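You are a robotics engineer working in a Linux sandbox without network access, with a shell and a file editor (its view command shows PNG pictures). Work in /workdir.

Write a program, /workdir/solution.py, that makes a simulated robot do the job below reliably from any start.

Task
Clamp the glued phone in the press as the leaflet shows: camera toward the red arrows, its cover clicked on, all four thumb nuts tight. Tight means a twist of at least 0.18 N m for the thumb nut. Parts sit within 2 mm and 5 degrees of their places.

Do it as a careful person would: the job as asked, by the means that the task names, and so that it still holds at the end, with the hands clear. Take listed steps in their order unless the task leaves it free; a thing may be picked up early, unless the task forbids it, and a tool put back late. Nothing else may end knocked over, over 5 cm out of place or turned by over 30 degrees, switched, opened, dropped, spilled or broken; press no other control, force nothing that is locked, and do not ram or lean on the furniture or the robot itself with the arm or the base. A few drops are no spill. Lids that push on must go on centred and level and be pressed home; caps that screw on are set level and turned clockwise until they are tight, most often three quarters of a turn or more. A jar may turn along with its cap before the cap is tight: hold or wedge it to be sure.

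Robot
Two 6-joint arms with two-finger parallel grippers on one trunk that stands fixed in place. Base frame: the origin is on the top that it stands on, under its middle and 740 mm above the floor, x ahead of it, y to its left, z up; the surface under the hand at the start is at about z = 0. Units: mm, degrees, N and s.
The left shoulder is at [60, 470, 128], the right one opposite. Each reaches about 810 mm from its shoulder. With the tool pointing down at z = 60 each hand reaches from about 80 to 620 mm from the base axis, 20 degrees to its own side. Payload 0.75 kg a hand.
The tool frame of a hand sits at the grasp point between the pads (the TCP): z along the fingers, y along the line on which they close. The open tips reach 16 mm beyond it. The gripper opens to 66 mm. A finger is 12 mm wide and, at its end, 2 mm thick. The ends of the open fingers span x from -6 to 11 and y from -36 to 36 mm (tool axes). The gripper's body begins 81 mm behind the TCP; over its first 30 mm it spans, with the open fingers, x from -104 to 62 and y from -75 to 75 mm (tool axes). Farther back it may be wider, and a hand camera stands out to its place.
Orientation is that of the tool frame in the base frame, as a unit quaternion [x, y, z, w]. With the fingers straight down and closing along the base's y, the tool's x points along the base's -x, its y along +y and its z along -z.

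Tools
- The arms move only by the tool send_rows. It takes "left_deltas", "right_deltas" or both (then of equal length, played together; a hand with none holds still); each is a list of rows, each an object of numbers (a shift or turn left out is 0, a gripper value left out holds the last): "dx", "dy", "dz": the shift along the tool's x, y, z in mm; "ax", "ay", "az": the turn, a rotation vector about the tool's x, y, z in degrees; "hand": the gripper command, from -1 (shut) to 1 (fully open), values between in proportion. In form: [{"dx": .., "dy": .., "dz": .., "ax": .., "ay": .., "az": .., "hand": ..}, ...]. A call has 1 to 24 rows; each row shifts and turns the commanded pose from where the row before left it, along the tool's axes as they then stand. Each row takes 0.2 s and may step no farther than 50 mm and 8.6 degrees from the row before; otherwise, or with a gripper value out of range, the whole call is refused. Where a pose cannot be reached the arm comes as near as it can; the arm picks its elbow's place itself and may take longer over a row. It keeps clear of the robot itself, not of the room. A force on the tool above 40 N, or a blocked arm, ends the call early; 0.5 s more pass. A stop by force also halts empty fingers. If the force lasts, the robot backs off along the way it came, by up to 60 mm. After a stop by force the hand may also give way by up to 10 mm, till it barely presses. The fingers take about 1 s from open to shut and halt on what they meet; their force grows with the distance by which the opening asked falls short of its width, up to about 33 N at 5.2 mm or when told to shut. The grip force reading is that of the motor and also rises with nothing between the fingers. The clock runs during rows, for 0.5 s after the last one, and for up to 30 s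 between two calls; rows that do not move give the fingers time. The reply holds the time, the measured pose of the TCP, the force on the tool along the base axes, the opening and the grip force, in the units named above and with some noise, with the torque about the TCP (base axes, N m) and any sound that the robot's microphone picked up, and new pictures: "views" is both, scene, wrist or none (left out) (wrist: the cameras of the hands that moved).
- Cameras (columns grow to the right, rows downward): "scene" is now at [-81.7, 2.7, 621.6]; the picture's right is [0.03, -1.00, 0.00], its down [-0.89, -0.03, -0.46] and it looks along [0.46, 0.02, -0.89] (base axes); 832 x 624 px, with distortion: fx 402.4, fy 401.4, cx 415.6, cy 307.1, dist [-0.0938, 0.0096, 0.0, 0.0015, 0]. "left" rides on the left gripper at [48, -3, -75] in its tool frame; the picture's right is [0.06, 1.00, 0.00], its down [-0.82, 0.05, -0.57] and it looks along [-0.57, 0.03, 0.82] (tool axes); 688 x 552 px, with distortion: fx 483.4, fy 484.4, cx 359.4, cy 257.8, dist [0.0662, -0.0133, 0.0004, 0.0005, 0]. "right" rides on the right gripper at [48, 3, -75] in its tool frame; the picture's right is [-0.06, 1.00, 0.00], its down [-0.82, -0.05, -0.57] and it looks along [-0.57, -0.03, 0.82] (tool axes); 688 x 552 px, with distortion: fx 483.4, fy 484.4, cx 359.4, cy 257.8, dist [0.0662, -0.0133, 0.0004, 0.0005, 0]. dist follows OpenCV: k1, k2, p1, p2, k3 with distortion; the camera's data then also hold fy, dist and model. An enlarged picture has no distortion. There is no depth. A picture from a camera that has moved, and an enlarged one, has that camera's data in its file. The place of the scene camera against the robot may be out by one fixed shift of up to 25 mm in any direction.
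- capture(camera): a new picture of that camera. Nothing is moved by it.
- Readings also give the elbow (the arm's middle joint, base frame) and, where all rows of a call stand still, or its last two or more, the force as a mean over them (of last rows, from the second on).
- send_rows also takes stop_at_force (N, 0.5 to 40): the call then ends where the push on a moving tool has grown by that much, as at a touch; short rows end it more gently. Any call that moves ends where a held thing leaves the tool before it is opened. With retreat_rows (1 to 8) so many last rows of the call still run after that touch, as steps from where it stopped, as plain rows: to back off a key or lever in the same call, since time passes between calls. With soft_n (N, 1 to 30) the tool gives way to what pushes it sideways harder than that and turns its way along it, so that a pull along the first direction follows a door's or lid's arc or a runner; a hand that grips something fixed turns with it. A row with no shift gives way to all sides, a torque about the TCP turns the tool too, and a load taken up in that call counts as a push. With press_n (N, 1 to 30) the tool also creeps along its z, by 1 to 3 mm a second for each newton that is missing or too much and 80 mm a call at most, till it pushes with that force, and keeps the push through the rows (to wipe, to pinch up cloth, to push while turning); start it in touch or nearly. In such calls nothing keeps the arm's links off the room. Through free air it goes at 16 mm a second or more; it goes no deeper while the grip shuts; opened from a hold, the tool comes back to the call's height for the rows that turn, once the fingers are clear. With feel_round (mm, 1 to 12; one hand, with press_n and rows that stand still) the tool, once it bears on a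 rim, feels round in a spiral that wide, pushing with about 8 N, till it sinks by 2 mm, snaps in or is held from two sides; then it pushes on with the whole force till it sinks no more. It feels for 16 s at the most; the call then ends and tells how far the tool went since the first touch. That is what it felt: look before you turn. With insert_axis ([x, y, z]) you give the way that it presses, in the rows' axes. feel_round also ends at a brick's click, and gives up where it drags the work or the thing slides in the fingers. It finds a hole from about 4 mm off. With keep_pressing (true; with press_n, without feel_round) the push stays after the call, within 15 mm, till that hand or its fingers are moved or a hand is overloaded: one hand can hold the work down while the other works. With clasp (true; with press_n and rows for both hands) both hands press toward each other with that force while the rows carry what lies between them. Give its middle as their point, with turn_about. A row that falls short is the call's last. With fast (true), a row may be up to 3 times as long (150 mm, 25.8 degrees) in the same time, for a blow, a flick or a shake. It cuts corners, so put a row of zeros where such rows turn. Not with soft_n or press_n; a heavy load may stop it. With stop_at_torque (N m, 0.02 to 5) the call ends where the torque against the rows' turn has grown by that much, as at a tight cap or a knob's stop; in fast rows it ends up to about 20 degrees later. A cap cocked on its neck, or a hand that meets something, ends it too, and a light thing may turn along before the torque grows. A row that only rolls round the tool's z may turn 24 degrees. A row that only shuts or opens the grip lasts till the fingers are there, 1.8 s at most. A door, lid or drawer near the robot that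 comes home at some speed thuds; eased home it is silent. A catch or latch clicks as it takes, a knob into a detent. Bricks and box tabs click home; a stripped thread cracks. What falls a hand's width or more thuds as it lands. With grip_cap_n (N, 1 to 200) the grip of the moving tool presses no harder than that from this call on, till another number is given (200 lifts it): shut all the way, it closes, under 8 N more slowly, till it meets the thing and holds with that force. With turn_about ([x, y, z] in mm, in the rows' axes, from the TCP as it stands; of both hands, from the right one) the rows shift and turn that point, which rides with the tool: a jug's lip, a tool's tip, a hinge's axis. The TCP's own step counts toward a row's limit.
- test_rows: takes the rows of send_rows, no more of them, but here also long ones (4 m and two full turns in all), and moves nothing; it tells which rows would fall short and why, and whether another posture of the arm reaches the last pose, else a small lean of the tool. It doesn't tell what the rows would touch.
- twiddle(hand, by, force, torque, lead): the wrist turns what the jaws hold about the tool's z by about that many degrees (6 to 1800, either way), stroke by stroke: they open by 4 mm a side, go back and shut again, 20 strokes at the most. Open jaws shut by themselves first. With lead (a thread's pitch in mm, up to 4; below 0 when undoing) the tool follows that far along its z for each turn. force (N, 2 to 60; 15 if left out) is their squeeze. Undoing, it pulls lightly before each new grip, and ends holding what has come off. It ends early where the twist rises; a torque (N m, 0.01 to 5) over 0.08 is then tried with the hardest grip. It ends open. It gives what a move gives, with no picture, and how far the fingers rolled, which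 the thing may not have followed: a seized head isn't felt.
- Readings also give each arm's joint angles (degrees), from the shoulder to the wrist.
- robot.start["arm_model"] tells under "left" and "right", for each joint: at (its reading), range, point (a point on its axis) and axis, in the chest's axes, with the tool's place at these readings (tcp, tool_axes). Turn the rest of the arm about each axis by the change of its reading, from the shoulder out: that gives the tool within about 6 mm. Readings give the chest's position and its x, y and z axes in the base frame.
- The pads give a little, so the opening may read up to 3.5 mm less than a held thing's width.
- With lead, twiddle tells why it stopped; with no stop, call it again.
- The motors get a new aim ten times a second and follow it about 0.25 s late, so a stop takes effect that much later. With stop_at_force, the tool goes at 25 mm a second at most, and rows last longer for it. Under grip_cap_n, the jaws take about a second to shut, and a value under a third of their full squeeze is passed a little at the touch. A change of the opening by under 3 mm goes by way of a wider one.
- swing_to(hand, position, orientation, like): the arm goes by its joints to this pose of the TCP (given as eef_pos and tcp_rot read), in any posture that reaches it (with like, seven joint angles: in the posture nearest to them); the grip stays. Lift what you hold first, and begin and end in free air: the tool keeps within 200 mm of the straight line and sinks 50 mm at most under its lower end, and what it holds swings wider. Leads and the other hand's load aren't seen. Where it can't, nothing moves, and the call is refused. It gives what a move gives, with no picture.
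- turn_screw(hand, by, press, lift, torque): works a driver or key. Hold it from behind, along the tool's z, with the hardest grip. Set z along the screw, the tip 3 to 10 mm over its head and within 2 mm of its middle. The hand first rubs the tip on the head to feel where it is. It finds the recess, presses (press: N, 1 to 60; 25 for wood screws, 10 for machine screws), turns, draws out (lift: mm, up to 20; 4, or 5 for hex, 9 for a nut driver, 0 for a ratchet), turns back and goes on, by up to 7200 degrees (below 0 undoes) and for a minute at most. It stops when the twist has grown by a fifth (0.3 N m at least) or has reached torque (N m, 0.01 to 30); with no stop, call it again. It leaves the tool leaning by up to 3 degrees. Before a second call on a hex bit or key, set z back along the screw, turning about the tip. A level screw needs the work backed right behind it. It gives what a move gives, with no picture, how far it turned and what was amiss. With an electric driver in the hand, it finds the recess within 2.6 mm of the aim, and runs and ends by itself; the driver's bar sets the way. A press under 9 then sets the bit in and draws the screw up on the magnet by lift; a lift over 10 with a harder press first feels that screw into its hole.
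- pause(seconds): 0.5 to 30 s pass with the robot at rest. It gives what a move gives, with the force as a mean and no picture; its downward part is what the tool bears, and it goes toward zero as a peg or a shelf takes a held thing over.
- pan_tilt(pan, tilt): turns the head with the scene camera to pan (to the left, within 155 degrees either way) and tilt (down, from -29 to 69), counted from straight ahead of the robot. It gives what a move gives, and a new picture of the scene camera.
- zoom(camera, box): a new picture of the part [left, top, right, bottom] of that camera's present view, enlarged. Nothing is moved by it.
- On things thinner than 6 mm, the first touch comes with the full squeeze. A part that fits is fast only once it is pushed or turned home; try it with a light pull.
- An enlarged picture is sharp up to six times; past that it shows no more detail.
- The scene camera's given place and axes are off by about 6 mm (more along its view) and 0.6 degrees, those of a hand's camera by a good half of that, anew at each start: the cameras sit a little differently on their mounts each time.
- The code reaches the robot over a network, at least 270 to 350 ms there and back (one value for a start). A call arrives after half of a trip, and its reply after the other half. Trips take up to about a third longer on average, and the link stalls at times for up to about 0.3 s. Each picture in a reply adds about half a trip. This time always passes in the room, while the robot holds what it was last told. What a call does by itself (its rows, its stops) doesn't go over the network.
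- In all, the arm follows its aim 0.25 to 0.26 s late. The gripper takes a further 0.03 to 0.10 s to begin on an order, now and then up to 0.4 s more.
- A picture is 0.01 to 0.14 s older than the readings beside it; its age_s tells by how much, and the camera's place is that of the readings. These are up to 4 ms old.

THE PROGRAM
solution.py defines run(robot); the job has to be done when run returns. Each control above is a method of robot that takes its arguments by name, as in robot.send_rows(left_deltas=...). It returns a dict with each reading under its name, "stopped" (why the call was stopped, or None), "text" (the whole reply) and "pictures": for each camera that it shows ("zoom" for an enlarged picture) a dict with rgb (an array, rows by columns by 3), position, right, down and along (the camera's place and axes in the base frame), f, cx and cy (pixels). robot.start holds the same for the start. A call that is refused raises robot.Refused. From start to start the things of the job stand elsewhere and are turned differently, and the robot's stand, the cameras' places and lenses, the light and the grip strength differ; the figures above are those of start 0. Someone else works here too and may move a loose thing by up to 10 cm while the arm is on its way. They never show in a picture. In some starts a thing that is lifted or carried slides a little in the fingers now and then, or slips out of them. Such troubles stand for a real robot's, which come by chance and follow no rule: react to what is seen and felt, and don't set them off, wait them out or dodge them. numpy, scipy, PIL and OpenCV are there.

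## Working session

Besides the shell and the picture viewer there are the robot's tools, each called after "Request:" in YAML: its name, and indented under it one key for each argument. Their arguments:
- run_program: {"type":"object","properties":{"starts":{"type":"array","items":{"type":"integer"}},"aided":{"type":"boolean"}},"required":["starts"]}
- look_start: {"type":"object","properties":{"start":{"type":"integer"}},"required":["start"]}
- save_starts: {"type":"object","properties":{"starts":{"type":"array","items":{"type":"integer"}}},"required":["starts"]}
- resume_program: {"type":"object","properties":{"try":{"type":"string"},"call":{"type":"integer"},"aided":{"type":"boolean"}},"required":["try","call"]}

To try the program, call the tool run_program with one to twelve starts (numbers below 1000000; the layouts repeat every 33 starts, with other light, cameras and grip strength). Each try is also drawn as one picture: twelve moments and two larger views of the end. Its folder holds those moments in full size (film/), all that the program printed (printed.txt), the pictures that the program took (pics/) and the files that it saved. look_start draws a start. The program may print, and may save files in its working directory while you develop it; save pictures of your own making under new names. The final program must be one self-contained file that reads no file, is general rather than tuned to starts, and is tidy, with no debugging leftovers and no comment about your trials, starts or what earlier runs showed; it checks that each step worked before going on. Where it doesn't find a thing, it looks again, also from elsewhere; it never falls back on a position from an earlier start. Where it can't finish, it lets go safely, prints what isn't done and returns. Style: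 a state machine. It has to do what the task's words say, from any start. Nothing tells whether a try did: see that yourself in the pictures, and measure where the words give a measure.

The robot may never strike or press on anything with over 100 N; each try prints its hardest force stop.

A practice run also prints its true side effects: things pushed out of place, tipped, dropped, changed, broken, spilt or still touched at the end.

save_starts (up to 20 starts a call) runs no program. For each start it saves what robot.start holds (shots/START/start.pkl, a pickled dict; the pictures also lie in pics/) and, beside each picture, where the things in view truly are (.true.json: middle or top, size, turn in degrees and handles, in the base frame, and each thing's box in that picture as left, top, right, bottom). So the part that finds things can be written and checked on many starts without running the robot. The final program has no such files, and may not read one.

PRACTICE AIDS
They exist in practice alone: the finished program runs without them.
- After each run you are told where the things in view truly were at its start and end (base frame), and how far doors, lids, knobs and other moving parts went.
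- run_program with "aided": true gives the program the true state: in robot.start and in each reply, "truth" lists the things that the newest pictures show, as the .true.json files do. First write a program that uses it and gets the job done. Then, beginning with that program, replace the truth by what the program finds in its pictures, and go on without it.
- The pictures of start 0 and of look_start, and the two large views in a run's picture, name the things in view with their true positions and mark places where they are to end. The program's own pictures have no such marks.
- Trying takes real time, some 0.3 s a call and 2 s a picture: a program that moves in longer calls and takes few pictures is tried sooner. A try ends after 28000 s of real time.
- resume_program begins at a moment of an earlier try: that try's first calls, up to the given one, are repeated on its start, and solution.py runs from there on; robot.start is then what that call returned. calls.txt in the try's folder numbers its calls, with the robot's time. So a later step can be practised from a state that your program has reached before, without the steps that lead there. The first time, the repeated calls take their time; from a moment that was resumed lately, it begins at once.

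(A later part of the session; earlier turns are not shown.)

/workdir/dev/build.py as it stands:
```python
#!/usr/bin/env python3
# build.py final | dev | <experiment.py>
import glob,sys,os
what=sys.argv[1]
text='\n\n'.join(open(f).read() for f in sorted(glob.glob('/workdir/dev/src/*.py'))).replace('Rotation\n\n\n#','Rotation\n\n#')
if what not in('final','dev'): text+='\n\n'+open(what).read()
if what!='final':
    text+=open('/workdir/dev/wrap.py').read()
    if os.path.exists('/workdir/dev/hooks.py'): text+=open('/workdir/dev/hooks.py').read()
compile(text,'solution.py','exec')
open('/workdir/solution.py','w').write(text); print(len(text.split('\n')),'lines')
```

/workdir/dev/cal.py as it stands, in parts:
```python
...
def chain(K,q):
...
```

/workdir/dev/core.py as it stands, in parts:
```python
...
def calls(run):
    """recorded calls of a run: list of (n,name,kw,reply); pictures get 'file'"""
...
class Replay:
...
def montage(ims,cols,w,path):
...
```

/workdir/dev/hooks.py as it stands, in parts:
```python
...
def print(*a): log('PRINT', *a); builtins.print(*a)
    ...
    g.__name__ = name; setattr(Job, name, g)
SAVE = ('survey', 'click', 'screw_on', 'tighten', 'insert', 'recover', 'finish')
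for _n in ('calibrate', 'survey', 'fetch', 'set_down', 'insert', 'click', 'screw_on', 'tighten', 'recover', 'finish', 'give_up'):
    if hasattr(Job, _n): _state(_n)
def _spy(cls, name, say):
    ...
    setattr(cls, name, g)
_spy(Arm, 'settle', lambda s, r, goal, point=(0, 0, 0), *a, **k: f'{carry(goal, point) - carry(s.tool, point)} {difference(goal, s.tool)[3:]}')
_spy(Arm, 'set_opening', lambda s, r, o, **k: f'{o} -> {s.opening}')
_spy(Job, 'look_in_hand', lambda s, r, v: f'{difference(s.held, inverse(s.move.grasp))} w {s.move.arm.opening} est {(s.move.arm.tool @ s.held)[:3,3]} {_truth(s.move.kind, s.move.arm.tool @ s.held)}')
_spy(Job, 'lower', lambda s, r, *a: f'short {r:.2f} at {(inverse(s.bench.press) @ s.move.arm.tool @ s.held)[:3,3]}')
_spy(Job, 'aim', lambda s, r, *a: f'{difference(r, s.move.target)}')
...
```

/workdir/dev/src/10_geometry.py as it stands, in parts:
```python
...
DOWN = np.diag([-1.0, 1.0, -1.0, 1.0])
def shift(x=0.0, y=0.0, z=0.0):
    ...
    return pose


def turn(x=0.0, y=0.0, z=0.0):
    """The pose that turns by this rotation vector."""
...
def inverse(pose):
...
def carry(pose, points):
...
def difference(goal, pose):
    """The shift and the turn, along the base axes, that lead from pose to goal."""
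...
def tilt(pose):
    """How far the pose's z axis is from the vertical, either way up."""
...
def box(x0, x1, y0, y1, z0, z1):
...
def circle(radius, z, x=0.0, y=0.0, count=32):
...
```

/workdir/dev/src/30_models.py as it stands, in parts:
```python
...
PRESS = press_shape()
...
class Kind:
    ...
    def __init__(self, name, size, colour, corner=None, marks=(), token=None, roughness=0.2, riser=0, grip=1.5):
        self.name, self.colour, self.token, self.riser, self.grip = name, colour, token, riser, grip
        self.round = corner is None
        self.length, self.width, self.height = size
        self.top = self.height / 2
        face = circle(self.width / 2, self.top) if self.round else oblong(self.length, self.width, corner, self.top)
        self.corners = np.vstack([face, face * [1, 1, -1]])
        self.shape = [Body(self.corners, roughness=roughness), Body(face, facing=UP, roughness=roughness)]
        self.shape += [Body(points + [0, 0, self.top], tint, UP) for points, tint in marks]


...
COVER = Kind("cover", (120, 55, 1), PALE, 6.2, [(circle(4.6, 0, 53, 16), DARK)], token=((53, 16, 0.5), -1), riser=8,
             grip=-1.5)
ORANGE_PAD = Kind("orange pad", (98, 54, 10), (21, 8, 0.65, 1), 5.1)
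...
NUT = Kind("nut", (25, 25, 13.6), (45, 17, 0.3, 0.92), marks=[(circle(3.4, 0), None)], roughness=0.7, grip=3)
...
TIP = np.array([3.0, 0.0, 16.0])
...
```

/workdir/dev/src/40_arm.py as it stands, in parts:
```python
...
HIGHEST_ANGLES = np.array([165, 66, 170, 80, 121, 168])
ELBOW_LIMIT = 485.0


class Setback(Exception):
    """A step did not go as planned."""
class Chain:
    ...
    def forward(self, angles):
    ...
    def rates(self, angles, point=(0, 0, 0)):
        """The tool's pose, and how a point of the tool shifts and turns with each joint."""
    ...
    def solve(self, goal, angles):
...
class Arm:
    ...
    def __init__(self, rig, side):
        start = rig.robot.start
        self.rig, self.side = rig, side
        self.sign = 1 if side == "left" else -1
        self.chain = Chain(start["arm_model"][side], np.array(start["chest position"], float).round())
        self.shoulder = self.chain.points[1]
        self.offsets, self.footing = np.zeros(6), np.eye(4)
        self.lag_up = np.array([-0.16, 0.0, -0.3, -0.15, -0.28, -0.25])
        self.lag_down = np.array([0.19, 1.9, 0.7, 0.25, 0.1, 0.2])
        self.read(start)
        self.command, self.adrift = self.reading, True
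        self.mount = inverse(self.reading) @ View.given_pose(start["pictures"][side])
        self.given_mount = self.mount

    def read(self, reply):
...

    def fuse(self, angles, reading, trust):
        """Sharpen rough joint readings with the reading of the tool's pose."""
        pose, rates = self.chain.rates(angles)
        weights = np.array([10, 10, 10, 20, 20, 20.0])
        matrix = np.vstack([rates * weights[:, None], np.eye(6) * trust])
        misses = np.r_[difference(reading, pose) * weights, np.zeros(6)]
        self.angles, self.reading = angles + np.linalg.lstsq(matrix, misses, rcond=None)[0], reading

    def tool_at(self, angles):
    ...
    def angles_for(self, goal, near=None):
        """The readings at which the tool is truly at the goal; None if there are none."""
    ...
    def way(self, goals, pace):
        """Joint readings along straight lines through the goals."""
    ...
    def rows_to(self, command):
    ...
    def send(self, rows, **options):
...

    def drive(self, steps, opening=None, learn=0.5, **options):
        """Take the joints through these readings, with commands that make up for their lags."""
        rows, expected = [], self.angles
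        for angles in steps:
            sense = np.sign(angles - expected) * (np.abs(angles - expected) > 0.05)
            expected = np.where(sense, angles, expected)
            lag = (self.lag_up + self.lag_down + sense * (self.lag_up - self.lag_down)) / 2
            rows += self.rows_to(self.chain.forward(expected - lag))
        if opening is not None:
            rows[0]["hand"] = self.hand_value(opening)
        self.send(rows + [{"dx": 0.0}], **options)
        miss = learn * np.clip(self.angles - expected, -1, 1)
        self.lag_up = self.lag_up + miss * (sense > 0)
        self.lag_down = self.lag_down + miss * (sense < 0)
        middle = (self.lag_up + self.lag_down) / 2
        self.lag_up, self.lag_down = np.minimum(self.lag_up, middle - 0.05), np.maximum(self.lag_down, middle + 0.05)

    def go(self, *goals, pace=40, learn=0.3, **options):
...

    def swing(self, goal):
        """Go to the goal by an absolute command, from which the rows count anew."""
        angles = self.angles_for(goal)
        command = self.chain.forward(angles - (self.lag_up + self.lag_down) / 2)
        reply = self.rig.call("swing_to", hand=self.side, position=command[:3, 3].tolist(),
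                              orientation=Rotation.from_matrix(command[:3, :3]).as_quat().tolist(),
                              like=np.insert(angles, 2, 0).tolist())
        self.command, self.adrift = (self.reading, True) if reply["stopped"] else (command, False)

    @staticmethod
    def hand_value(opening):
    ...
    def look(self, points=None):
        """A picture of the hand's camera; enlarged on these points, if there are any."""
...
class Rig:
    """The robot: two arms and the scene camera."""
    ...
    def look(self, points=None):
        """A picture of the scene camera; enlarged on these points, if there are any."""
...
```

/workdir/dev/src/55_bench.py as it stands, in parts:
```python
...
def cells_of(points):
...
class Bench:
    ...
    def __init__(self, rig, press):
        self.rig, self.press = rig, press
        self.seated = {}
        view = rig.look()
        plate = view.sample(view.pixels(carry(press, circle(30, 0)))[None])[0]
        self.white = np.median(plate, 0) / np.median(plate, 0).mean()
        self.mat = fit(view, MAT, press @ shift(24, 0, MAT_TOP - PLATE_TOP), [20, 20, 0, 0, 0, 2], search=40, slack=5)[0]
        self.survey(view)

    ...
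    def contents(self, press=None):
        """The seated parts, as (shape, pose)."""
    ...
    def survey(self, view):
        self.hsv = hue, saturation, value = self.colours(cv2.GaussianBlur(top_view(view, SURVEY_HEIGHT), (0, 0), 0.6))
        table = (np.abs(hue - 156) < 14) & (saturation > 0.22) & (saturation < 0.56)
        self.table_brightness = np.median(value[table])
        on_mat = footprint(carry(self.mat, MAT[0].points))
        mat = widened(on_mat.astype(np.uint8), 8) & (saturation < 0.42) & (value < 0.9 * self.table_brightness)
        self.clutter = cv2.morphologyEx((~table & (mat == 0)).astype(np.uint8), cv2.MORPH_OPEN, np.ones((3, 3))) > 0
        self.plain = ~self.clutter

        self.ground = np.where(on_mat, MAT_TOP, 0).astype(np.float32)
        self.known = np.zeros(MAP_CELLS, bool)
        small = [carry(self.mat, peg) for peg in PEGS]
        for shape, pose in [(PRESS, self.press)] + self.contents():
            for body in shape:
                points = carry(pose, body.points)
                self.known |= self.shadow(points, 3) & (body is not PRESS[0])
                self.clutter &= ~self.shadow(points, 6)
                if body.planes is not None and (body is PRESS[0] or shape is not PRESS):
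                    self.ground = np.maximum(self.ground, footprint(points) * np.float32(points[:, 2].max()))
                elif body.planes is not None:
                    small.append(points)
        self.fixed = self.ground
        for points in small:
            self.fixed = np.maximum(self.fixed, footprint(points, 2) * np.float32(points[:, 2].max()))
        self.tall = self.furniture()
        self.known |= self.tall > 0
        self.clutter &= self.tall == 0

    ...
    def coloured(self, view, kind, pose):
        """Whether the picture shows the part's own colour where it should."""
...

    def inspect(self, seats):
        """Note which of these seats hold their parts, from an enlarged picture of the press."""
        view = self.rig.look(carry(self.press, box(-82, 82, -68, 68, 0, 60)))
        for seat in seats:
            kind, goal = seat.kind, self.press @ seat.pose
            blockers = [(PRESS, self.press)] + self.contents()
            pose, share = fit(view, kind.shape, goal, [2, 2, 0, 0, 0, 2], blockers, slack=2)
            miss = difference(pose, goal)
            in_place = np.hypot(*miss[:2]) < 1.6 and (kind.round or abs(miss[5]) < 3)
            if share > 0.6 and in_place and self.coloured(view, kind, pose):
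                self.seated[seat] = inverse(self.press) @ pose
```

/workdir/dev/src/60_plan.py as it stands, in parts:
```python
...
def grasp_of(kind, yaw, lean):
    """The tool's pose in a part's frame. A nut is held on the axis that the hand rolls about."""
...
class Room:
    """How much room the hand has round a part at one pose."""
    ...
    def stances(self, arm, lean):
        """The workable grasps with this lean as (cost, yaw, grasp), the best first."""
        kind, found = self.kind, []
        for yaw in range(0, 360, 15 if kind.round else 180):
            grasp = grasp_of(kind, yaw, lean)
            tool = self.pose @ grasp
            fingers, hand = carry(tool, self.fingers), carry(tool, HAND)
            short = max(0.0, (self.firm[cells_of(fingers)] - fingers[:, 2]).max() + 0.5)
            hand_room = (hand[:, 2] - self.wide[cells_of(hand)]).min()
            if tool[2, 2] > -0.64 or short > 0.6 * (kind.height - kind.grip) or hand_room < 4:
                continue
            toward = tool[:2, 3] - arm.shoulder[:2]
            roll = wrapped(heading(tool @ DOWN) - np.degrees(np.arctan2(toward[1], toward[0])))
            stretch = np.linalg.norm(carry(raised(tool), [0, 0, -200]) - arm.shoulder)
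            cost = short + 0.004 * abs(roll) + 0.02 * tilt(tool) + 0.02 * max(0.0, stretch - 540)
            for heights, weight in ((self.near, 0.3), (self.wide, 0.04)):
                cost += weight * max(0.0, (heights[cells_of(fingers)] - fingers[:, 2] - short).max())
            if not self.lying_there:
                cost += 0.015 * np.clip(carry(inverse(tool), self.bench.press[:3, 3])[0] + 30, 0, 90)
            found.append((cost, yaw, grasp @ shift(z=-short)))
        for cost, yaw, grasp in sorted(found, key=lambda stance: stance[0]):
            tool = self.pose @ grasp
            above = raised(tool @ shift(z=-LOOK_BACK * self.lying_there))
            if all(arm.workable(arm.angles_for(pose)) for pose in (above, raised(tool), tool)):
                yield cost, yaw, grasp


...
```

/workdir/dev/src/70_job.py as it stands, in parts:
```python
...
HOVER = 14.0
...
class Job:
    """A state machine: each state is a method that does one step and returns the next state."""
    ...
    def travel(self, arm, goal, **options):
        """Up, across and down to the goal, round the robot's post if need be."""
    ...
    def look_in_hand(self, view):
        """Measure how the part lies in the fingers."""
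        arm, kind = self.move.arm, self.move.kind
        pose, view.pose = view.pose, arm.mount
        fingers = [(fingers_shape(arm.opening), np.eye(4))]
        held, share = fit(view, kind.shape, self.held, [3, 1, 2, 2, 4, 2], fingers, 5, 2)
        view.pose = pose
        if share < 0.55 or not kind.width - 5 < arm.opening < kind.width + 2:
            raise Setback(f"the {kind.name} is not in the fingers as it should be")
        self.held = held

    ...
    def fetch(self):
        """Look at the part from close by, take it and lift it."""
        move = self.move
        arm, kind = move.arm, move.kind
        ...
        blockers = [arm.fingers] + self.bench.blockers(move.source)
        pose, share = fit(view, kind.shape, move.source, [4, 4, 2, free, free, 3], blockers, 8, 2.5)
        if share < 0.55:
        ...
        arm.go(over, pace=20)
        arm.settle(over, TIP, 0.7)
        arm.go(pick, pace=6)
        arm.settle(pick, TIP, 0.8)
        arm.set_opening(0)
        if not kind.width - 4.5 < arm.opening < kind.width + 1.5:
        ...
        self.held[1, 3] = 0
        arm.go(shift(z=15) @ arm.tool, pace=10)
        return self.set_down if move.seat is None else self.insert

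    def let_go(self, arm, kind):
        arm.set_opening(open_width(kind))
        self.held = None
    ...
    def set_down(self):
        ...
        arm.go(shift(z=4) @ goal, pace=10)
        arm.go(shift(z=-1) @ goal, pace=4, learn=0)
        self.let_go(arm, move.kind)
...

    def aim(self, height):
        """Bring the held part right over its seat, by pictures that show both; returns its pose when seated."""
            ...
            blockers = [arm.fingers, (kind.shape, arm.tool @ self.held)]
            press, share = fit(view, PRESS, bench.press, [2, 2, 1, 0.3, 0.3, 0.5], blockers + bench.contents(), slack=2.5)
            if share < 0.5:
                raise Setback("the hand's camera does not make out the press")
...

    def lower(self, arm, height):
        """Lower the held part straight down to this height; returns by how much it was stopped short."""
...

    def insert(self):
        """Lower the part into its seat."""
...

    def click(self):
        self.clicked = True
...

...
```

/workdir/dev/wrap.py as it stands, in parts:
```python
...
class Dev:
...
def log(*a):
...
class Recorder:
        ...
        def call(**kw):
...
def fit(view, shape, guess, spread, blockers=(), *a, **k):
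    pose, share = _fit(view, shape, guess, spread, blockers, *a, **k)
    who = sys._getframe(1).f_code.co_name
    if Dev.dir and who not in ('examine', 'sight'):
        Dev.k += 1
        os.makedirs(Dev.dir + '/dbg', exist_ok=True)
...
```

```bash
cd /workdir && cat > tmp/t14.py <<'EOF'
exec(open('/workdir/dev/core.py').read())
out=[]
for run in ('runs/013_start0','runs/014_start0'):
    C=calls(run); R=Replay(run); rig=Rig(R); a=rig.arms[0]; cmd=None; D=[]
    for n,name,kw,r in C[1:]:
        if name=='swing_to':
            cmd=shift(*kw['position']); cmd[:3,:3]=Rotation.from_quat(kw['orientation']).as_matrix()
        elif name=='send_rows' and cmd is not None:
            for w in kw['left_deltas']: cmd=cmd@shift(*[w.get(k,0) for k in('dx','dy','dz')])@turn(*[w.get(k,0) for k in('ax','ay','az')])
        a.read(r)
        if cmd is None: continue
        c=a.chain.solve(cmd,a.angles); J=a.chain.rates(a.angles)[1]
        tau=J[:3].T@np.array(r['left_wrist_force'])*180/np.pi/1000+J[3:].T@np.array(r['left_moment'])
        D.append(np.r_[a.angles-c,tau])
    D=np.array(D)[1:]; out.append(D)
    for j in range(6):
        k,b=np.polyfit(D[:,j],D[:,6+j],1); print(run,j,f'kp {k*57.3:.0f} zero {-b/k:.2f} resid deg {np.std(D[:,6+j]-k*D[:,j]-b)/abs(k):.2f} spread {D[:,j].std():.2f}')
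np.set_printoptions(precision=2)
print(np.c_[out[1][:,2],out[1][:,8]/80*57.3,out[1][:,4],out[1][:,10]/10*57.3][5:].T)
print(C[-1][3]['text'])
EOF
python3 tmp/t14.py
```

```text
runs/013_start0 0 kp 60 zero 0.01 resid deg 0.27 spread 0.12
runs/013_start0 1 kp 23 zero 0.86 resid deg 4.03 spread 0.94
runs/013_start0 2 kp -76 zero 0.38 resid deg 2.49 spread 0.28
runs/013_start0 3 kp 10 zero 0.09 resid deg 0.83 spread 0.11
runs/013_start0 4 kp 240 zero -0.09 resid deg 0.57 spread 0.24
runs/013_start0 5 kp 2 zero -0.03 resid deg 0.94 spread 0.12
runs/014_start0 0 kp 95 zero 0.01 resid deg 0.18 spread 0.04
runs/014_start0 1 kp 26 zero 2.04 resid deg 4.20 spread 0.49
runs/014_start0 2 kp 29 zero -0.22 resid deg 6.49 spread 0.42
runs/014_start0 3 kp 37 zero 0.00 resid deg 0.16 spread 0.09
runs/014_start0 4 kp 17 zero -1.74 resid deg 7.03 spread 0.40
runs/014_start0 5 kp 4 zero 0.13 resid deg 0.40 spread 0.06
[[  0.77   0.78   0.45   0.74   0.28   0.07   0.19   0.18   0.16   0.55   0.56   0.57   0.83   0.65   0.73   0.56   0.09  -0.13   0.08   0.26   0.36   0.34   0.35   0.35   0.28   0.28   0.26   0.24
    0.25   0.17   0.15   0.04  -0.05  -0.18  -0.27  -0.33  -0.40  -0.47  -0.54  -0.54  -0.50  -0.57  -0.34  -0.46  -0.52  -0.38  -0.44   0.45]
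 [ -0.43  -0.01  -1.79  -2.17  -2.14  -1.91  -2.06   1.88   1.82  -0.63   1.61  -1.71  -1.80   2.81  -2.28   1.45   4.61   4.63   2.27   0.58   4.28   3.41  -1.25   3.00  -0.13   3.08   2.83  -1.32
   -0.68   4.09   3.74   3.15   2.60   2.52   2.07  -0.77   0.12   0.19  -0.42  -2.42  -2.88  -0.21  -2.98  -2.71  -2.20  -3.25  -2.24  -3.84]
 [ -0.28  -0.29  -0.10  -0.22  -0.09   0.02  -0.08   0.02   0.02  -0.29  -0.30  -0.29  -0.52  -0.23  -0.42  -0.41   0.37   0.54   0.44   0.21   0.21   0.02  -0.18   0.08  -0.07   0.13   0.33   0.13
    0.32   0.52   0.50   0.52   0.54   0.58   0.60   0.63   0.68   0.70   0.73   0.74   0.75   0.78   0.60   0.67   0.70   0.63   0.66  -0.13]
 [  3.59   3.33  -3.04  -6.43  -5.62  -5.06  -5.97  12.83  12.23   0.29  10.17  -6.24  -6.81  16.15  -9.46   7.55  26.06  26.09  14.64   6.31  23.70  18.43  -3.04  16.12  -0.27  16.25  14.87  -5.38
   -1.04  23.18  21.65  18.91  15.28  15.55  12.44  -1.92   1.87   2.06  -0.82  -9.71 -13.07   0.79 -14.57 -12.69 -11.06 -17.62 -11.88 -21.84]]
time_s: 76.8
left_eef_pos: [316.4, 3.5, 89.1]
left_tcp_rot: [-0.002, 1.0, 0.015, -0.01]
left_wrist_force: [9.9, -18.7, 3.2]
left_moment: [0.34, 0.19, 0.0]
left_gripper_width: 65.9
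left_grip_force: 0.0
left_joint angles: [61.1, 40.7, 0.0, 54.7, 0.2, 86.6, 61.3]
left_elbow: [173.9, 257.9, 320.2]
right_eef_pos: [370.1, -195.0, 218.0]
right_tcp_rot: [-0.001, 1.0, -0.006, -0.003]
right_wrist_force: [-0.5, -0.2, 0.1]
right_moment: [0.03, 0.01, 0.04]
right_gripper_width: 66.1
right_grip_force: 0.1
right_joint angles: [41.7, 11.4, 0.0, 77.3, -0.2, 92.2, 41.5]
right_elbow: [147.1, -393.4, 409.9]
left joints allow a turn about the tool's z of: [230.0, -110.0]
chest position: [0.1, -0.1, 127.9]
chest axes: [[1.0, 0.0, 0.0], [0.0, 1.0, 0.0], [0.0, 0.0, 1.0]]
head pan, tilt: [2.0, 62.3]
```

```bash
cd /workdir && cat > dev/x4.py <<'EOF'
def run(robot):
    rig=Rig(robot); a=rig.arms[0]; Dev.dir=None
    g=shift(320,0,110)@DOWN
    a.go(shift(330,100,200)@DOWN); a.swing(shift(z=40)@g); a.go(g)
    c=a.chain.solve(a.command,a.angles); t=[0]
    def say(tag,q,r):
        log(tag,'got',a.angles-q,'lag',a.angles-c,'F',r['left_wrist_force'],f'{Dev.t-t[0]:.1f}s'); t[0]=Dev.t
    def rows(tag,R):
        q=a.angles.copy(); r=a.send(R); say(tag,q,r)
    def sw(d):
        nonlocal c
        q=a.angles.copy(); c=c+d; a.command=a.chain.forward(c)
        r=rig.call('swing_to',hand='left',position=a.command[:3,3].tolist(),orientation=Rotation.from_matrix(a.command[:3,:3]).as_quat().tolist(),like=np.insert(c,2,0).tolist()); say(f'sw j{np.argmax(abs(d))+1} {d.sum():+.2f}',q,r); return r
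    for i in range(3): r=sw(np.zeros(6))
    open('text.txt','w').write(r['text'])
    for j,small,n in((2,.2,5),(4,.2,5)):
        e=np.eye(6)[j]
        for i in range(n): sw(e*small)
        for i in range(n+1): sw(-e*small)
    d=np.array([0,1,2,0,-3,0.])
    for i in range(4): sw(-d); sw(d)
EOF
mv dev/hooks.py dev/hooks_.py; python3 dev/build.py dev/x4.py; mv dev/hooks_.py dev/hooks.py
```

```text
1487 lines
```

Request:
run_program:
  starts: [0]
  aided: true

```text
start 0: the program ran to its end; ended at 41 s after 36 calls; force stops 0; side effects: none; picture: runs/015_start0/film.png
truly, at the start (base frame, mm): green press pad middle [263.0, 117.0, 17.0], turned -90.0 degrees; glued phone middle [407.0, 117.0, 18.0], turned -90.0 degrees; orange press pad middle [490.0, 254.0, 10.0], turned 84.0 degrees; press bar middle [389.0, -211.0, 11.0], turned -90.0 degrees; press bar middle [445.0, -211.0, 11.0], turned -90.0 degrees; stop sleeve middle [183.0, -212.0, 12.0], turned 98.0 degrees; buffer ring middle [478.0, -296.0, 10.0], turned -71.0 degrees; stop sleeve middle [430.0, -58.0, 18.0], turned 70.0 degrees; buffer ring middle [450.0, -113.0, 10.0], turned -58.0 degrees; stop sleeve middle [61.0, -196.0, 12.0], turned -11.0 degrees; buffer ring middle [335.0, -284.0, 10.0], turned -169.0 degrees; stop sleeve middle [182.0, -137.0, 12.0], turned -5.0 degrees; buffer ring middle [125.0, -138.0, 4.0], turned 147.0 degrees; white phone cover middle [263.0, 220.0, 15.0], turned -90.0 degrees; thumb nut middle [107.0, 5.0, 7.0], turned -178.0 degrees; thumb nut middle [172.0, -7.0, 7.0], turned 22.0 degrees
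truly, at the end (base frame, mm): green press pad middle [263.0, 117.0, 17.0], turned -90.0 degrees; glued phone middle [407.0, 117.0, 18.0], turned -90.0 degrees; orange press pad middle [490.0, 254.0, 10.0], turned 84.0 degrees; press bar middle [389.0, -211.0, 11.0], turned -90.0 degrees; press bar middle [445.0, -211.0, 11.0], turned -90.0 degrees; stop sleeve middle [183.0, -212.0, 12.0], turned 98.0 degrees; buffer ring middle [478.0, -296.0, 10.0], turned -71.0 degrees; stop sleeve middle [430.0, -58.0, 18.0], turned 70.0 degrees; buffer ring middle [450.0, -113.0, 10.0], turned -58.0 degrees; stop sleeve middle [61.0, -196.0, 12.0], turned -11.0 degrees; buffer ring middle [335.0, -284.0, 10.0], turned -169.0 degrees; stop sleeve middle [182.0, -137.0, 12.0], turned -5.0 degrees; buffer ring middle [125.0, -138.0, 4.0], turned 147.0 degrees; white phone cover middle [263.0, 220.0, 15.0], turned -90.0 degrees; thumb nut middle [107.0, 5.0, 7.0], turned -178.0 degrees; thumb nut middle [172.0, -7.0, 7.0], turned 22.0 degrees
```

```bash
cd /workdir; cat runs/015_start0/log.txt | sed 's/ 0\.00/  .  /g; s/-0\.00/  .  /g; s/^\[[0-9]* [0-9]*s\]//' | cut -c1-160; head -3 runs/015_start0/text.txt
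```

```text
 sw j1 +0.00 got [  .     .    0.07   .   -0.04   .  ] lag [-0.02  0.02  0.56  0.06 -0.26 -0.24] F [0.9, -2.2, 6.6] 5.9s
 sw j1 +0.00 got [-0.01  0.02  0.06   .   -0.06   .  ] lag [-0.03  0.03  0.62  0.06 -0.32 -0.24] F [0.8, -1.2, 5.0] 1.0s
 sw j1 +0.00 got [  .    0.05   .     .    0.01   .  ] lag [-0.03  0.08  0.62  0.06 -0.31 -0.24] F [-0.5, -0.9, 5.0] 1.1s
 sw j3 +0.20 got [-0.03  0.03  0.17  0.01 -0.12  0.10] lag [-0.05  0.11  0.59  0.06 -0.43 -0.15] F [0.3, -1.2, 5.3] 1.1s
 sw j3 +0.20 got [  .    0.39  0.09 -0.02  0.11   .  ] lag [-0.05  0.50  0.48  0.04 -0.32 -0.14] F [4.7, -7.1, 5.4] 1.0s
 sw j3 +0.20 got [ 0.03  0.03  0.09 -0.11 -0.04  0.01] lag [-0.02  0.53  0.38 -0.07 -0.36 -0.13] F [-2.4, 5.2, -0.8] 1.1s
 sw j3 +0.20 got [-0.01  0.04  0.04  0.13  0.02 -0.01] lag [-0.02  0.56  0.22  0.07 -0.34 -0.13] F [-1.5, 4.0, 0.4] 1.1s
 sw j3 +0.20 got [ 0.01   .    0.10 -0.02   .     .  ] lag [-0.01  0.56  0.12  0.05 -0.34 -0.13] F [3.6, -6.1, 4.4] 1.0s
 sw j3 -0.20 got [-0.01  0.03  0.16 -0.01  0.30   .  ] lag [-0.02  0.60  0.47  0.04 -0.04 -0.13] F [-11.5, 19.5, -4.6] 1.1s
 sw j3 -0.20 got [  .    0.03 -0.15  0.02  0.03   .  ] lag [-0.02  0.62  0.52  0.06 -0.01 -0.13] F [-11.2, 20.4, -5.4] 1.0s
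 sw j3 -0.20 got [  .    0.01 -0.31 -0.01  0.18   .  ] lag [-0.02  0.63  0.41  0.05  0.17 -0.13] F [-11.1, 20.5, -4.0] 1.1s
 sw j3 -0.20 got [-0.01  0.02 -0.42   .    0.16   .  ] lag [-0.02  0.66  0.20  0.05  0.33 -0.13] F [-10.8, 20.1, -4.8] 1.1s
 sw j3 -0.20 got [  .    0.05 -0.09   .    0.04   .  ] lag [-0.02  0.71  0.31  0.05  0.37 -0.13] F [-12.0, 21.4, -4.6] 1.0s
 sw j3 -0.20 got [ 0.02 -0.02   .    0.11 -0.27   .  ] lag [  .    0.69  0.51  0.16  0.11 -0.13] F [-2.0, 3.7, 1.3] 1.1s
 sw j5 +0.20 got [0.00  .    .    .    .    .  ] lag [  .    0.69  0.51  0.16 -0.09 -0.13] F [-6.2, 10.6, -0.6] 1.1s
 sw j5 +0.20 got [-0.01  0.01   .     .   -0.01   .  ] lag [-0.01  0.70  0.51  0.15 -0.30 -0.13] F [1.5, -3.5, 2.3] 1.1s
 sw j5 +0.20 got [-0.02  0.05 -0.11 -0.03  0.45   .  ] lag [-0.03  0.75  0.39  0.12 -0.05 -0.14] F [-9.2, 15.9, -3.3] 1.0s
 sw j5 +0.20 got [  .    0.01   .     .     .     .  ] lag [-0.03  0.76  0.40  0.12 -0.25 -0.14] F [-1.0, 0.8, 0.6] 1.1s
 sw j5 +0.20 got [ 0.01 -0.01  0.06 -0.07  0.17   .  ] lag [-0.02  0.74  0.45  0.06 -0.28 -0.13] F [-1.4, 2.2, 0.7] 1.1s
 sw j5 -0.20 got [  .    0.01 -0.02 -0.02  0.16   .  ] lag [-0.02  0.75  0.43  0.04  0.08 -0.13] F [-5.1, 10.1, -0.6] 1.0s
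 sw j5 -0.20 got [  .    0.03 -0.04   .    0.01   .  ] lag [-0.02  0.78  0.40  0.04  0.29 -0.13] F [-4.9, 9.3, -1.7] 1.1s
 sw j5 -0.20 got [ 0.01   .     .   -0.07 -0.62   .  ] lag [-0.01  0.78  0.39 -0.03 -0.13 -0.13] F [5.4, -9.2, 5.6] 1.1s
 sw j5 -0.20 got [  .    0.02  0.01   .   -0.01   .  ] lag [-0.01  0.80  0.40 -0.03  0.06 -0.13] F [-4.0, 7.8, -1.5] 1.1s
 sw j5 -0.20 got [  .     .   -0.12  0.02 -0.01   .  ] lag [-0.01  0.80  0.28 -0.01  0.25 -0.13] F [-11.2, 19.8, -5.3] 1.0s
 sw j5 -0.20 got [ 0.01  0.02 -0.01  0.07 -0.31   .  ] lag [  .    0.82  0.27  0.06  0.14 -0.13] F [1.3, -3.7, 3.9] 1.1s
 sw j5 +0.00 got [-0.02  0.03 -1.25  0.09  2.44 -0.01] lag [-0.02  1.85  1.01  0.16 -0.42 -0.13] F [-5.2, 8.3, -7.1] 1.1s
 sw j5 +0.00 got [  .   -0.04  0.99   .   -2.30   .  ] lag [-0.02  0.80  0.01  0.16  0.27 -0.14] F [4.0, -7.0, 5.1] 1.1s
 sw j5 +0.00 got [-0.01  0.02 -1.02 -0.02  2.38 -0.04] lag [-0.03  1.82  0.98  0.14 -0.35 -0.18] F [-5.0, 8.9, -7.0] 1.2s
 sw j5 +0.00 got [-0.01 -0.03  1.12 -0.01 -2.45  0.03] lag [-0.04  0.79  0.10  0.13  0.20 -0.14] F [4.6, -8.8, 5.0] 1.1s
 sw j5 +0.00 got [ 0.02  0.03 -1.21 -0.06  2.45  0.01] lag [-0.02  1.83  0.89  0.07 -0.36 -0.14] F [-4.3, 8.3, -5.8] 1.1s
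 sw j5 +0.00 got [ 0.02 -0.02  1.02 -0.03 -2.26  0.01] lag [-0.01  0.80 -0.09  0.04  0.38 -0.13] F [4.1, -8.1, 5.3] 1.1s
 sw j5 +0.00 got [  .    0.06 -1.08  0.02  2.38   .  ] lag [-0.01  1.86  0.82  0.06 -0.24 -0.13] F [-4.5, 7.5, -7.5] 1.2s
 sw j5 +0.00 got [-0.01 -0.06  0.96  0.03 -2.30 -0.01] lag [-0.02  0.81 -0.21  0.09  0.46 -0.13] F [4.7, -7.2, 5.1] 1.1s
 cpu 0
time_s: 8.0
left_eef_pos: [319.7, 2.3, 103.6]
left_tcp_rot: [-0.001, 1.0, 0.004, -0.002]
```

```bash
cd /workdir && python3 - <<'EOF'
exec(open('/workdir/dev/core.py').read())
f=sorted(glob.glob('runs/012_start0/dbg/*'))
g=[x for x in f if any(k in x for k in('0058_5','0082_9','0091_11','0102'))]
p=sorted(glob.glob('runs/012_start0/pics/*zoom.png'))[-8:-6]
montage(g+p,3,640,'tmp/b.jpg')
EOF
```

```text
(no output)
```

View /workdir/tmp/b.jpg

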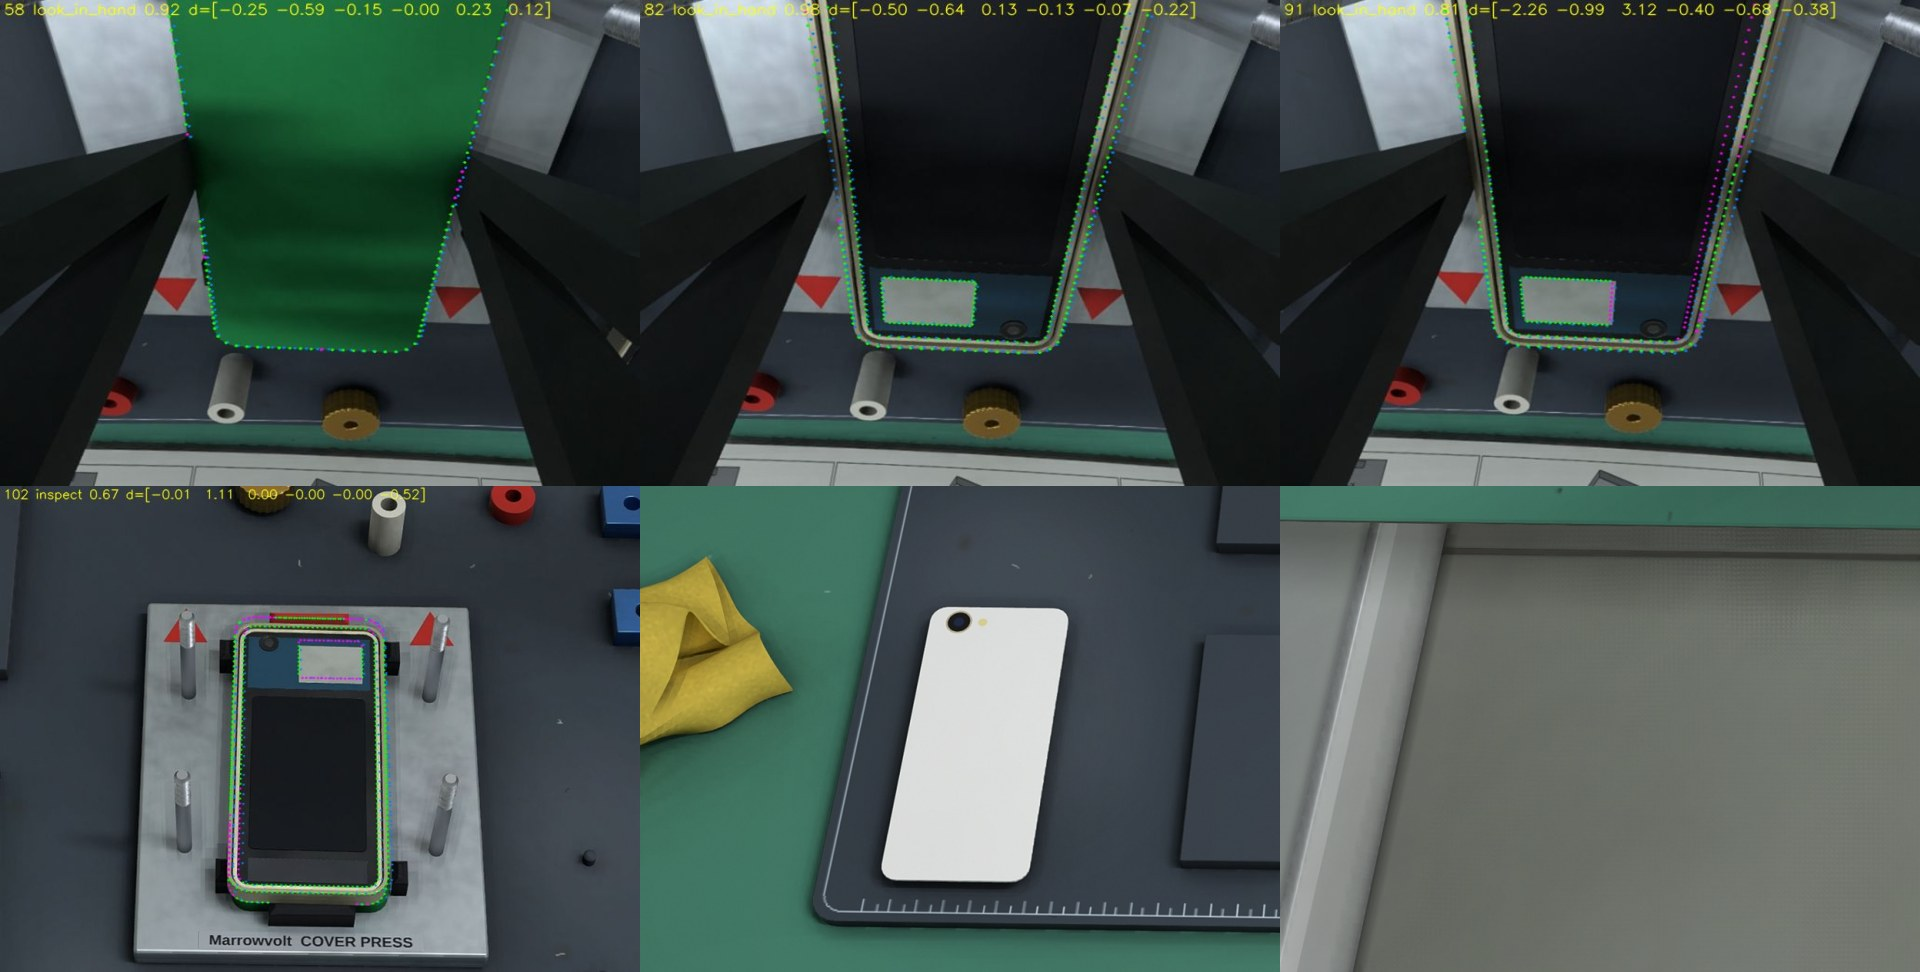

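```bash
cd /workdir
cat > tmp/t15.py <<'EOF'
exec(open('/workdir/dev/core.py').read())
R=Replay('runs/012_start0'); 
f=fit
def fit(*a,**k):
    r=f(*a,**k)
    if R.n in(104,): print(R.n,a[2][:3,3],r[0][:3,3],round(r[1],2))
    return r
pl=plan
def plan(b,p,s):
    m=pl(b,p,s); print('plan',s.kind.name,m); 
    if m is None:
        for nm,room in(('start',Room(b,s.kind,p,True)),('end',Room(b,s.kind,b.press@s.pose,False))):
            tool=room.pose@grasp_of(s.kind,0,0); F=carry(tool,room.fingers); print(nm,(room.firm[cells_of(F)]-F[:,2]).max(),len(list(room.stances(b.rig.arms[0],0))))
    return m
try: j=Job(R); j.run(j.calibrate)
except End: pass
EOF
python3 tmp/t15.py
```

```text
plan green pad <__main__.Move object at 0x7f7ba7678980>
plan phone <__main__.Move object at 0x7f7ba7ca2490>
104 [271.44 216.43  14.50] [267.76 215.96  14.50] 0.92
104 [267.76 215.96  14.50] [267.23 215.66  15.32] 0.98
plan cover None
start -7.324614828446435 2
end 2.500020980834961 0
Setback in survey: no cover that can be taken is to be seen.
```

```bash
cd /workdir && python3 - <<'EOF'
p='/workdir/dev/src/40_arm.py'; s=open(p).read()
a=s.index("    def drive(self"); b=s.index("    def swing(self")
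s=s[:a]+'''    def lag_scale(self, angles):
        """The shoulder's friction grows with the arm's reach."""
        reach = np.linalg.norm((self.chain.forward(angles)[:3, 3] - self.shoulder)[:2])
        return np.array([1, (reach + 110) / 420, 1, 1, 1, 1])

    def drive(self, steps, opening=None, learn=True, **options):
        """Take the joints through these readings, with commands that make up for their lags.

        A joint that is to stand still is commanded to the middle of its dead band,
        but those that bear the arm's weight keep their commands.
        """
        rows, expected = [], self.angles
        for angles in steps:
            sense = np.sign(angles - expected) * (np.abs(angles - expected) > 0.02)
            expected, scale = np.where(sense, angles, expected), self.lag_scale(angles)
            up, down = self.lag_up, self.lag_down * scale
            aims = expected - (up + down + sense * (up - down)) / 2
            self.aims = np.where(BEARING & (sense == 0), self.aims, aims)
            rows += self.rows_to(self.chain.forward(self.aims))
        if opening is not None:
            rows[0]["hand"] = self.hand_value(opening)
        reply = self.send(rows + [{"dx": 0.0}], **options)
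        if learn:
            miss = LEARNING * np.clip(self.angles - expected, -0.8, 0.8)
            self.lag_up = self.lag_up + miss * (sense > 0)
            self.lag_down = np.maximum(self.lag_down + miss * (sense < 0) / scale, self.lag_up + 0.1)
        return reply

    def go(self, *goals, pace=40, **options):
        self.drive(self.way(goals, pace), **options)

    def miss(self, goal, point):
        """How far a point of the tool, and the tool's heading, are from the goal's."""
        return np.r_[carry(goal, point) - carry(self.tool, point), difference(goal, self.tool)[5]]

    def edge(self, goal, point, down=True, wiggle=0.0, **options):
        """Edge a point of the tool to the goal's: sideways with the wrist alone, then down if told to.

        With a wiggle, the point also goes round in a circle of that radius.
        """
        miss = self.miss(goal, point)
        rates = self.chain.rates(self.angles + self.offsets, point)[1]

        def sideways(x, y, spin=0.0):
            return np.r_[0, 0, 0, np.linalg.solve(rates[[0, 1, 5], 3:], [x, y, spin])]

        first = self.angles + sideways(*miss[[0, 1, 3]])
        last = first
        if down and miss[2] < 0:
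            last = self.angles_for(shift(z=miss[2]) @ self.tool_at(first), first)
            last[0] = first[0]
        count = int(-miss[2] / 4) + 2 if last is not first else 1
        steps = [first + (last - first) * (1 - (1 - share) ** 1.5) for share in np.arange(1, count + 1) / count]
        if wiggle:
            steps += [last + sideways(x, y) for x, y, _ in np.tile(circle(wiggle, 0, count=6), (2, 1))] + [last]
        return self.drive(steps, **options)

    def settle(self, goal, point, within=0.5, spin=3.0, tries=6):
        """Bring a point of the tool straight over or under the goal's."""
        for _ in range(tries):
            miss = self.miss(goal, point)
            if np.hypot(*miss[:2]) < within and abs(miss[3]) < spin:
                return
            if np.hypot(*miss[:2]) > 3:
                self.go(goal, pace=10)
            else:
                self.edge(goal, point, down=False)

'''+s[b:]
s=s.replace("ELBOW_LIMIT = 485.0\n","ELBOW_LIMIT = 485.0\nBEARING = np.array([False, True, True, False, False, False])\nLEARNING = np.array([0.4, 0.4, 0.15, 0.15, 0.15, 0.15])\n")
s=s.replace('''        self.lag_up = np.array([-0.16, 0.0, -0.3, -0.15, -0.28, -0.25])
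        self.lag_down = np.array([0.19, 1.9, 0.7, 0.25, 0.1, 0.2])
        self.read(start)
        self.command, self.adrift = self.reading, True
''','''        self.lag_up = np.array([-0.16, 0.1, -0.1, -0.12, -0.28, -0.2])
        self.lag_down = np.array([0.19, 1.9, 0.8, 0.15, 0.25, 0.15])
        self.read(start)
        self.lose_track()
''')
s=s.replace('''    def fuse(self''','''    def lose_track(self):
        """After a stop the command is not known; it is then near where the arm stands."""
        self.command, self.aims, self.adrift = self.reading, self.angles, True

    def fuse(self''')
s=s.replace('''                self.command, self.adrift = self.reading, True
''','''                self.lose_track()
''')
s=s.replace('''        angles = self.angles_for(goal)
        command = self.chain.forward(angles - (self.lag_up + self.lag_down) / 2)
''','''        self.aims = self.angles_for(goal) - (self.lag_up + self.lag_down) / 2
        self.command, self.adrift = self.chain.forward(self.aims), False
''').replace("position=command[:3, 3]","position=self.command[:3, 3]").replace("Rotation.from_matrix(command[:3, :3])","Rotation.from_matrix(self.command[:3, :3])").replace("like=np.insert(angles, 2, 0)","like=np.insert(self.aims, 2, 0)")
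s=s.replace('''        self.command, self.adrift = (self.reading, True) if reply["stopped"] else (command, False)
''','''        if reply["stopped"]:
            self.lose_track()
''')
open(p,'w').write(s)

p='/workdir/dev/src/20_vision.py'; s=open(p).read()
s+='''

def best_fit(view, shape, guess, spread, blockers=(), search=5.0):
    """The best of several fits, each of which starts more widely than the one before."""
    best = guess, 0.0
    for wide, slack in ((0, 1), (search, 1), (0, 2.5), (search, 2.5)):
        pose, share = fit(view, shape, guess, spread, blockers, wide, slack)
        if share > best[1] + 0.02:
            best = pose, share
        if best[1] > 0.9:
            break
    return best
'''
open(p,'w').write(s)

p='/workdir/dev/src/55_bench.py'; s=open(p).read()
a=s.index("    def inspect(self")
s=s[:a]+'''    def inspect(self, seats):
        """Note which of these seats hold their parts, from an enlarged picture of the press."""
        view = self.rig.look(carry(self.press, box(-82, 82, -68, 68, 0, 60)))
        for seat in seats:
            kind, goal = seat.kind, self.press @ seat.pose
            blockers = [(PRESS, self.press)] + self.contents()
            pose, share = best_fit(view, kind.shape, goal, [2, 2, 0, 0, 0, 2], blockers, 4)
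            miss = difference(pose, goal)
            in_place = np.hypot(*miss[:2]) < 1.6 and (kind.round or abs(miss[5]) < 3)
            if share > 0.7 and in_place and self.coloured(view, kind, pose):
                self.seated[seat] = inverse(self.press) @ pose
'''
s=s.replace("        self.seated = {}\n","        self.seated, self.risers = {}, []\n")
s=s.replace('''        self.fixed = self.ground
''','''        self.fixed = self.ground
        small += self.risers
''')
open(p,'w').write(s)

p='/workdir/dev/src/60_plan.py'; s=open(p).read()
s=s.replace("            tool = self.pose @ grasp\n            fingers,","            tool = shift(z=0 if self.lying_there else kind.drop) @ self.pose @ grasp\n            fingers,")
open(p,'w').write(s)
p='/workdir/dev/src/30_models.py'; s=open(p).read()
s=s.replace("        self.top = self.height / 2\n","        self.top, self.drop = self.height / 2, max(0, 1 - grip)\n").replace("grip=-1.5)","grip=-1.2)")
open(p,'w').write(s)

p='/workdir/dev/src/70_job.py'; s=open(p).read()
s=s.replace("held, share = fit(view, kind.shape, self.held, [3, 1, 2, 2, 4, 2], fingers, 5, 2)","held, share = best_fit(view, kind.shape, self.held, [3, 0.7, 2, 1.5, 4, 1.5], fingers)")
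s=s.replace("pose, share = fit(view, kind.shape, move.source, [4, 4, 2, free, free, 3], blockers, 8, 2.5)","pose, share = best_fit(view, kind.shape, move.source, [4, 4, 2, free, free, 3], blockers, 8)")
s=s.replace('''        arm.settle(over, TIP, 0.7)
        arm.go(pick, pace=6)
        arm.settle(pick, TIP, 0.8)
''','''        arm.settle(over, TIP, 1.2)
        if tilt(pick) > 20:
            arm.go(pick, pace=6)
        for _ in range(3):
            miss = arm.miss(pick, TIP)
            if miss[2] < -0.9 or np.hypot(*miss[:2]) > 1.2:
                arm.edge(pick, TIP)
''')
s=s.replace("learn=0)","learn=False)")
s=s.replace('''            press, share = fit(view, PRESS, bench.press, [2, 2, 1, 0.3, 0.3, 0.5], blockers + bench.contents(), slack=2.5)
''','''            press, share = fit(view, PRESS, bench.press, [2, 2, 1, 0.3, 0.3, 0.5], blockers + bench.contents(), slack=2)
''')
a=s.index("    def lower(self"); b=s.index("    def click(self")
s=s[:a]+'''    def lower(self, arm, target, height):
        """Lower the held part to this height over its seat, with a wiggle where it catches; tells if it got there."""
        goal, bottom = shift(z=height - 1) @ target @ inverse(self.held), carry(self.held, [0, 0, -self.move.kind.top])
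        for wiggle in (0, 0, 1.2, 2.2):
            arm.edge(goal, bottom, wiggle=wiggle, learn=False)
            if arm.miss(goal, bottom)[2] > -2:
                return True
        return False

    def insert(self):
        """Lower the part into its seat."""
        move = self.move
        arm, kind, seat = move.arm, move.kind, move.seat
        self.travel(arm, shift(z=seat.entry + HOVER) @ move.target @ inverse(self.held))
        for _ in range(3):
            target = self.aim(seat.entry + HOVER)
            over, bottom = shift(z=seat.entry + 4) @ target @ inverse(self.held), carry(self.held, [0, 0, -kind.top])
            arm.edge(over, bottom)
            arm.settle(over, bottom, 0.5, 5 if kind.round else 0.3)
            if kind is NUT:
                return self.screw_on
            if kind is COVER:
                return self.lay_cover
            if all(self.lower(arm, target, height) for height in sorted({max(seat.entry - 6, 0), 0}, reverse=True)):
                self.let_go(arm, kind)
                return self.survey
            arm.go(shift(z=seat.entry + HOVER) @ target @ inverse(self.held), pace=10)
        raise Setback(f"the {kind.name} does not go into its place")

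    def lay_cover(self):
        return None

'''+s[b:]
s=s.replace('''        arm.go(shift(z=15) @ arm.tool, pace=10)
''','''        arm.go(shift(z=15) @ arm.tool, pace=10)
        floor = pose[2, 3] - kind.top
        if kind.riser and floor - self.bench.ground[cells_of(pose[:3, 3])] > kind.riser / 2:
            self.bench.risers.append(carry(pose, kind.corners * [1, 1, 0] - [0, 0, kind.top]))
''')
open(p,'w').write(s)

p='/workdir/dev/hooks.py'; s=open(p).read()
s=s.replace("'insert', 'recover', 'finish')\nfor","'lay_cover', 'recover', 'finish')\nfor").replace("'insert', 'click', 'screw_on', 'tighten', 'recover', 'finish', 'give_up')","'insert', 'lay_cover', 'click', 'screw_on', 'tighten', 'recover', 'finish', 'give_up')")
s=s.replace("""_spy(Arm, 'settle', lambda s, r, goal, point=(0, 0, 0), *a, **k: f'{carry(goal, point) - carry(s.tool, point)} {difference(goal, s.tool)[3:]}')""","""_spy(Arm, 'edge', lambda s, r, goal, point, **k: f'{s.miss(goal, point)} tilt {difference(goal, s.tool)[3:5]} {k}')""")
s=s.replace("f'short {r:.2f} at","f'{r} at")
open(p,'w').write(s)
p='/workdir/dev/wrap.py'; s=open(p).read()
s=s.replace("    who = sys._getframe(1).f_code.co_name\n","    who = sys._getframe(1).f_code.co_name\n    if who == 'best_fit': who = sys._getframe(2).f_code.co_name\n")
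open(p,'w').write(s)
EOF
python3 dev/build.py dev
```

```text
1586 lines
```

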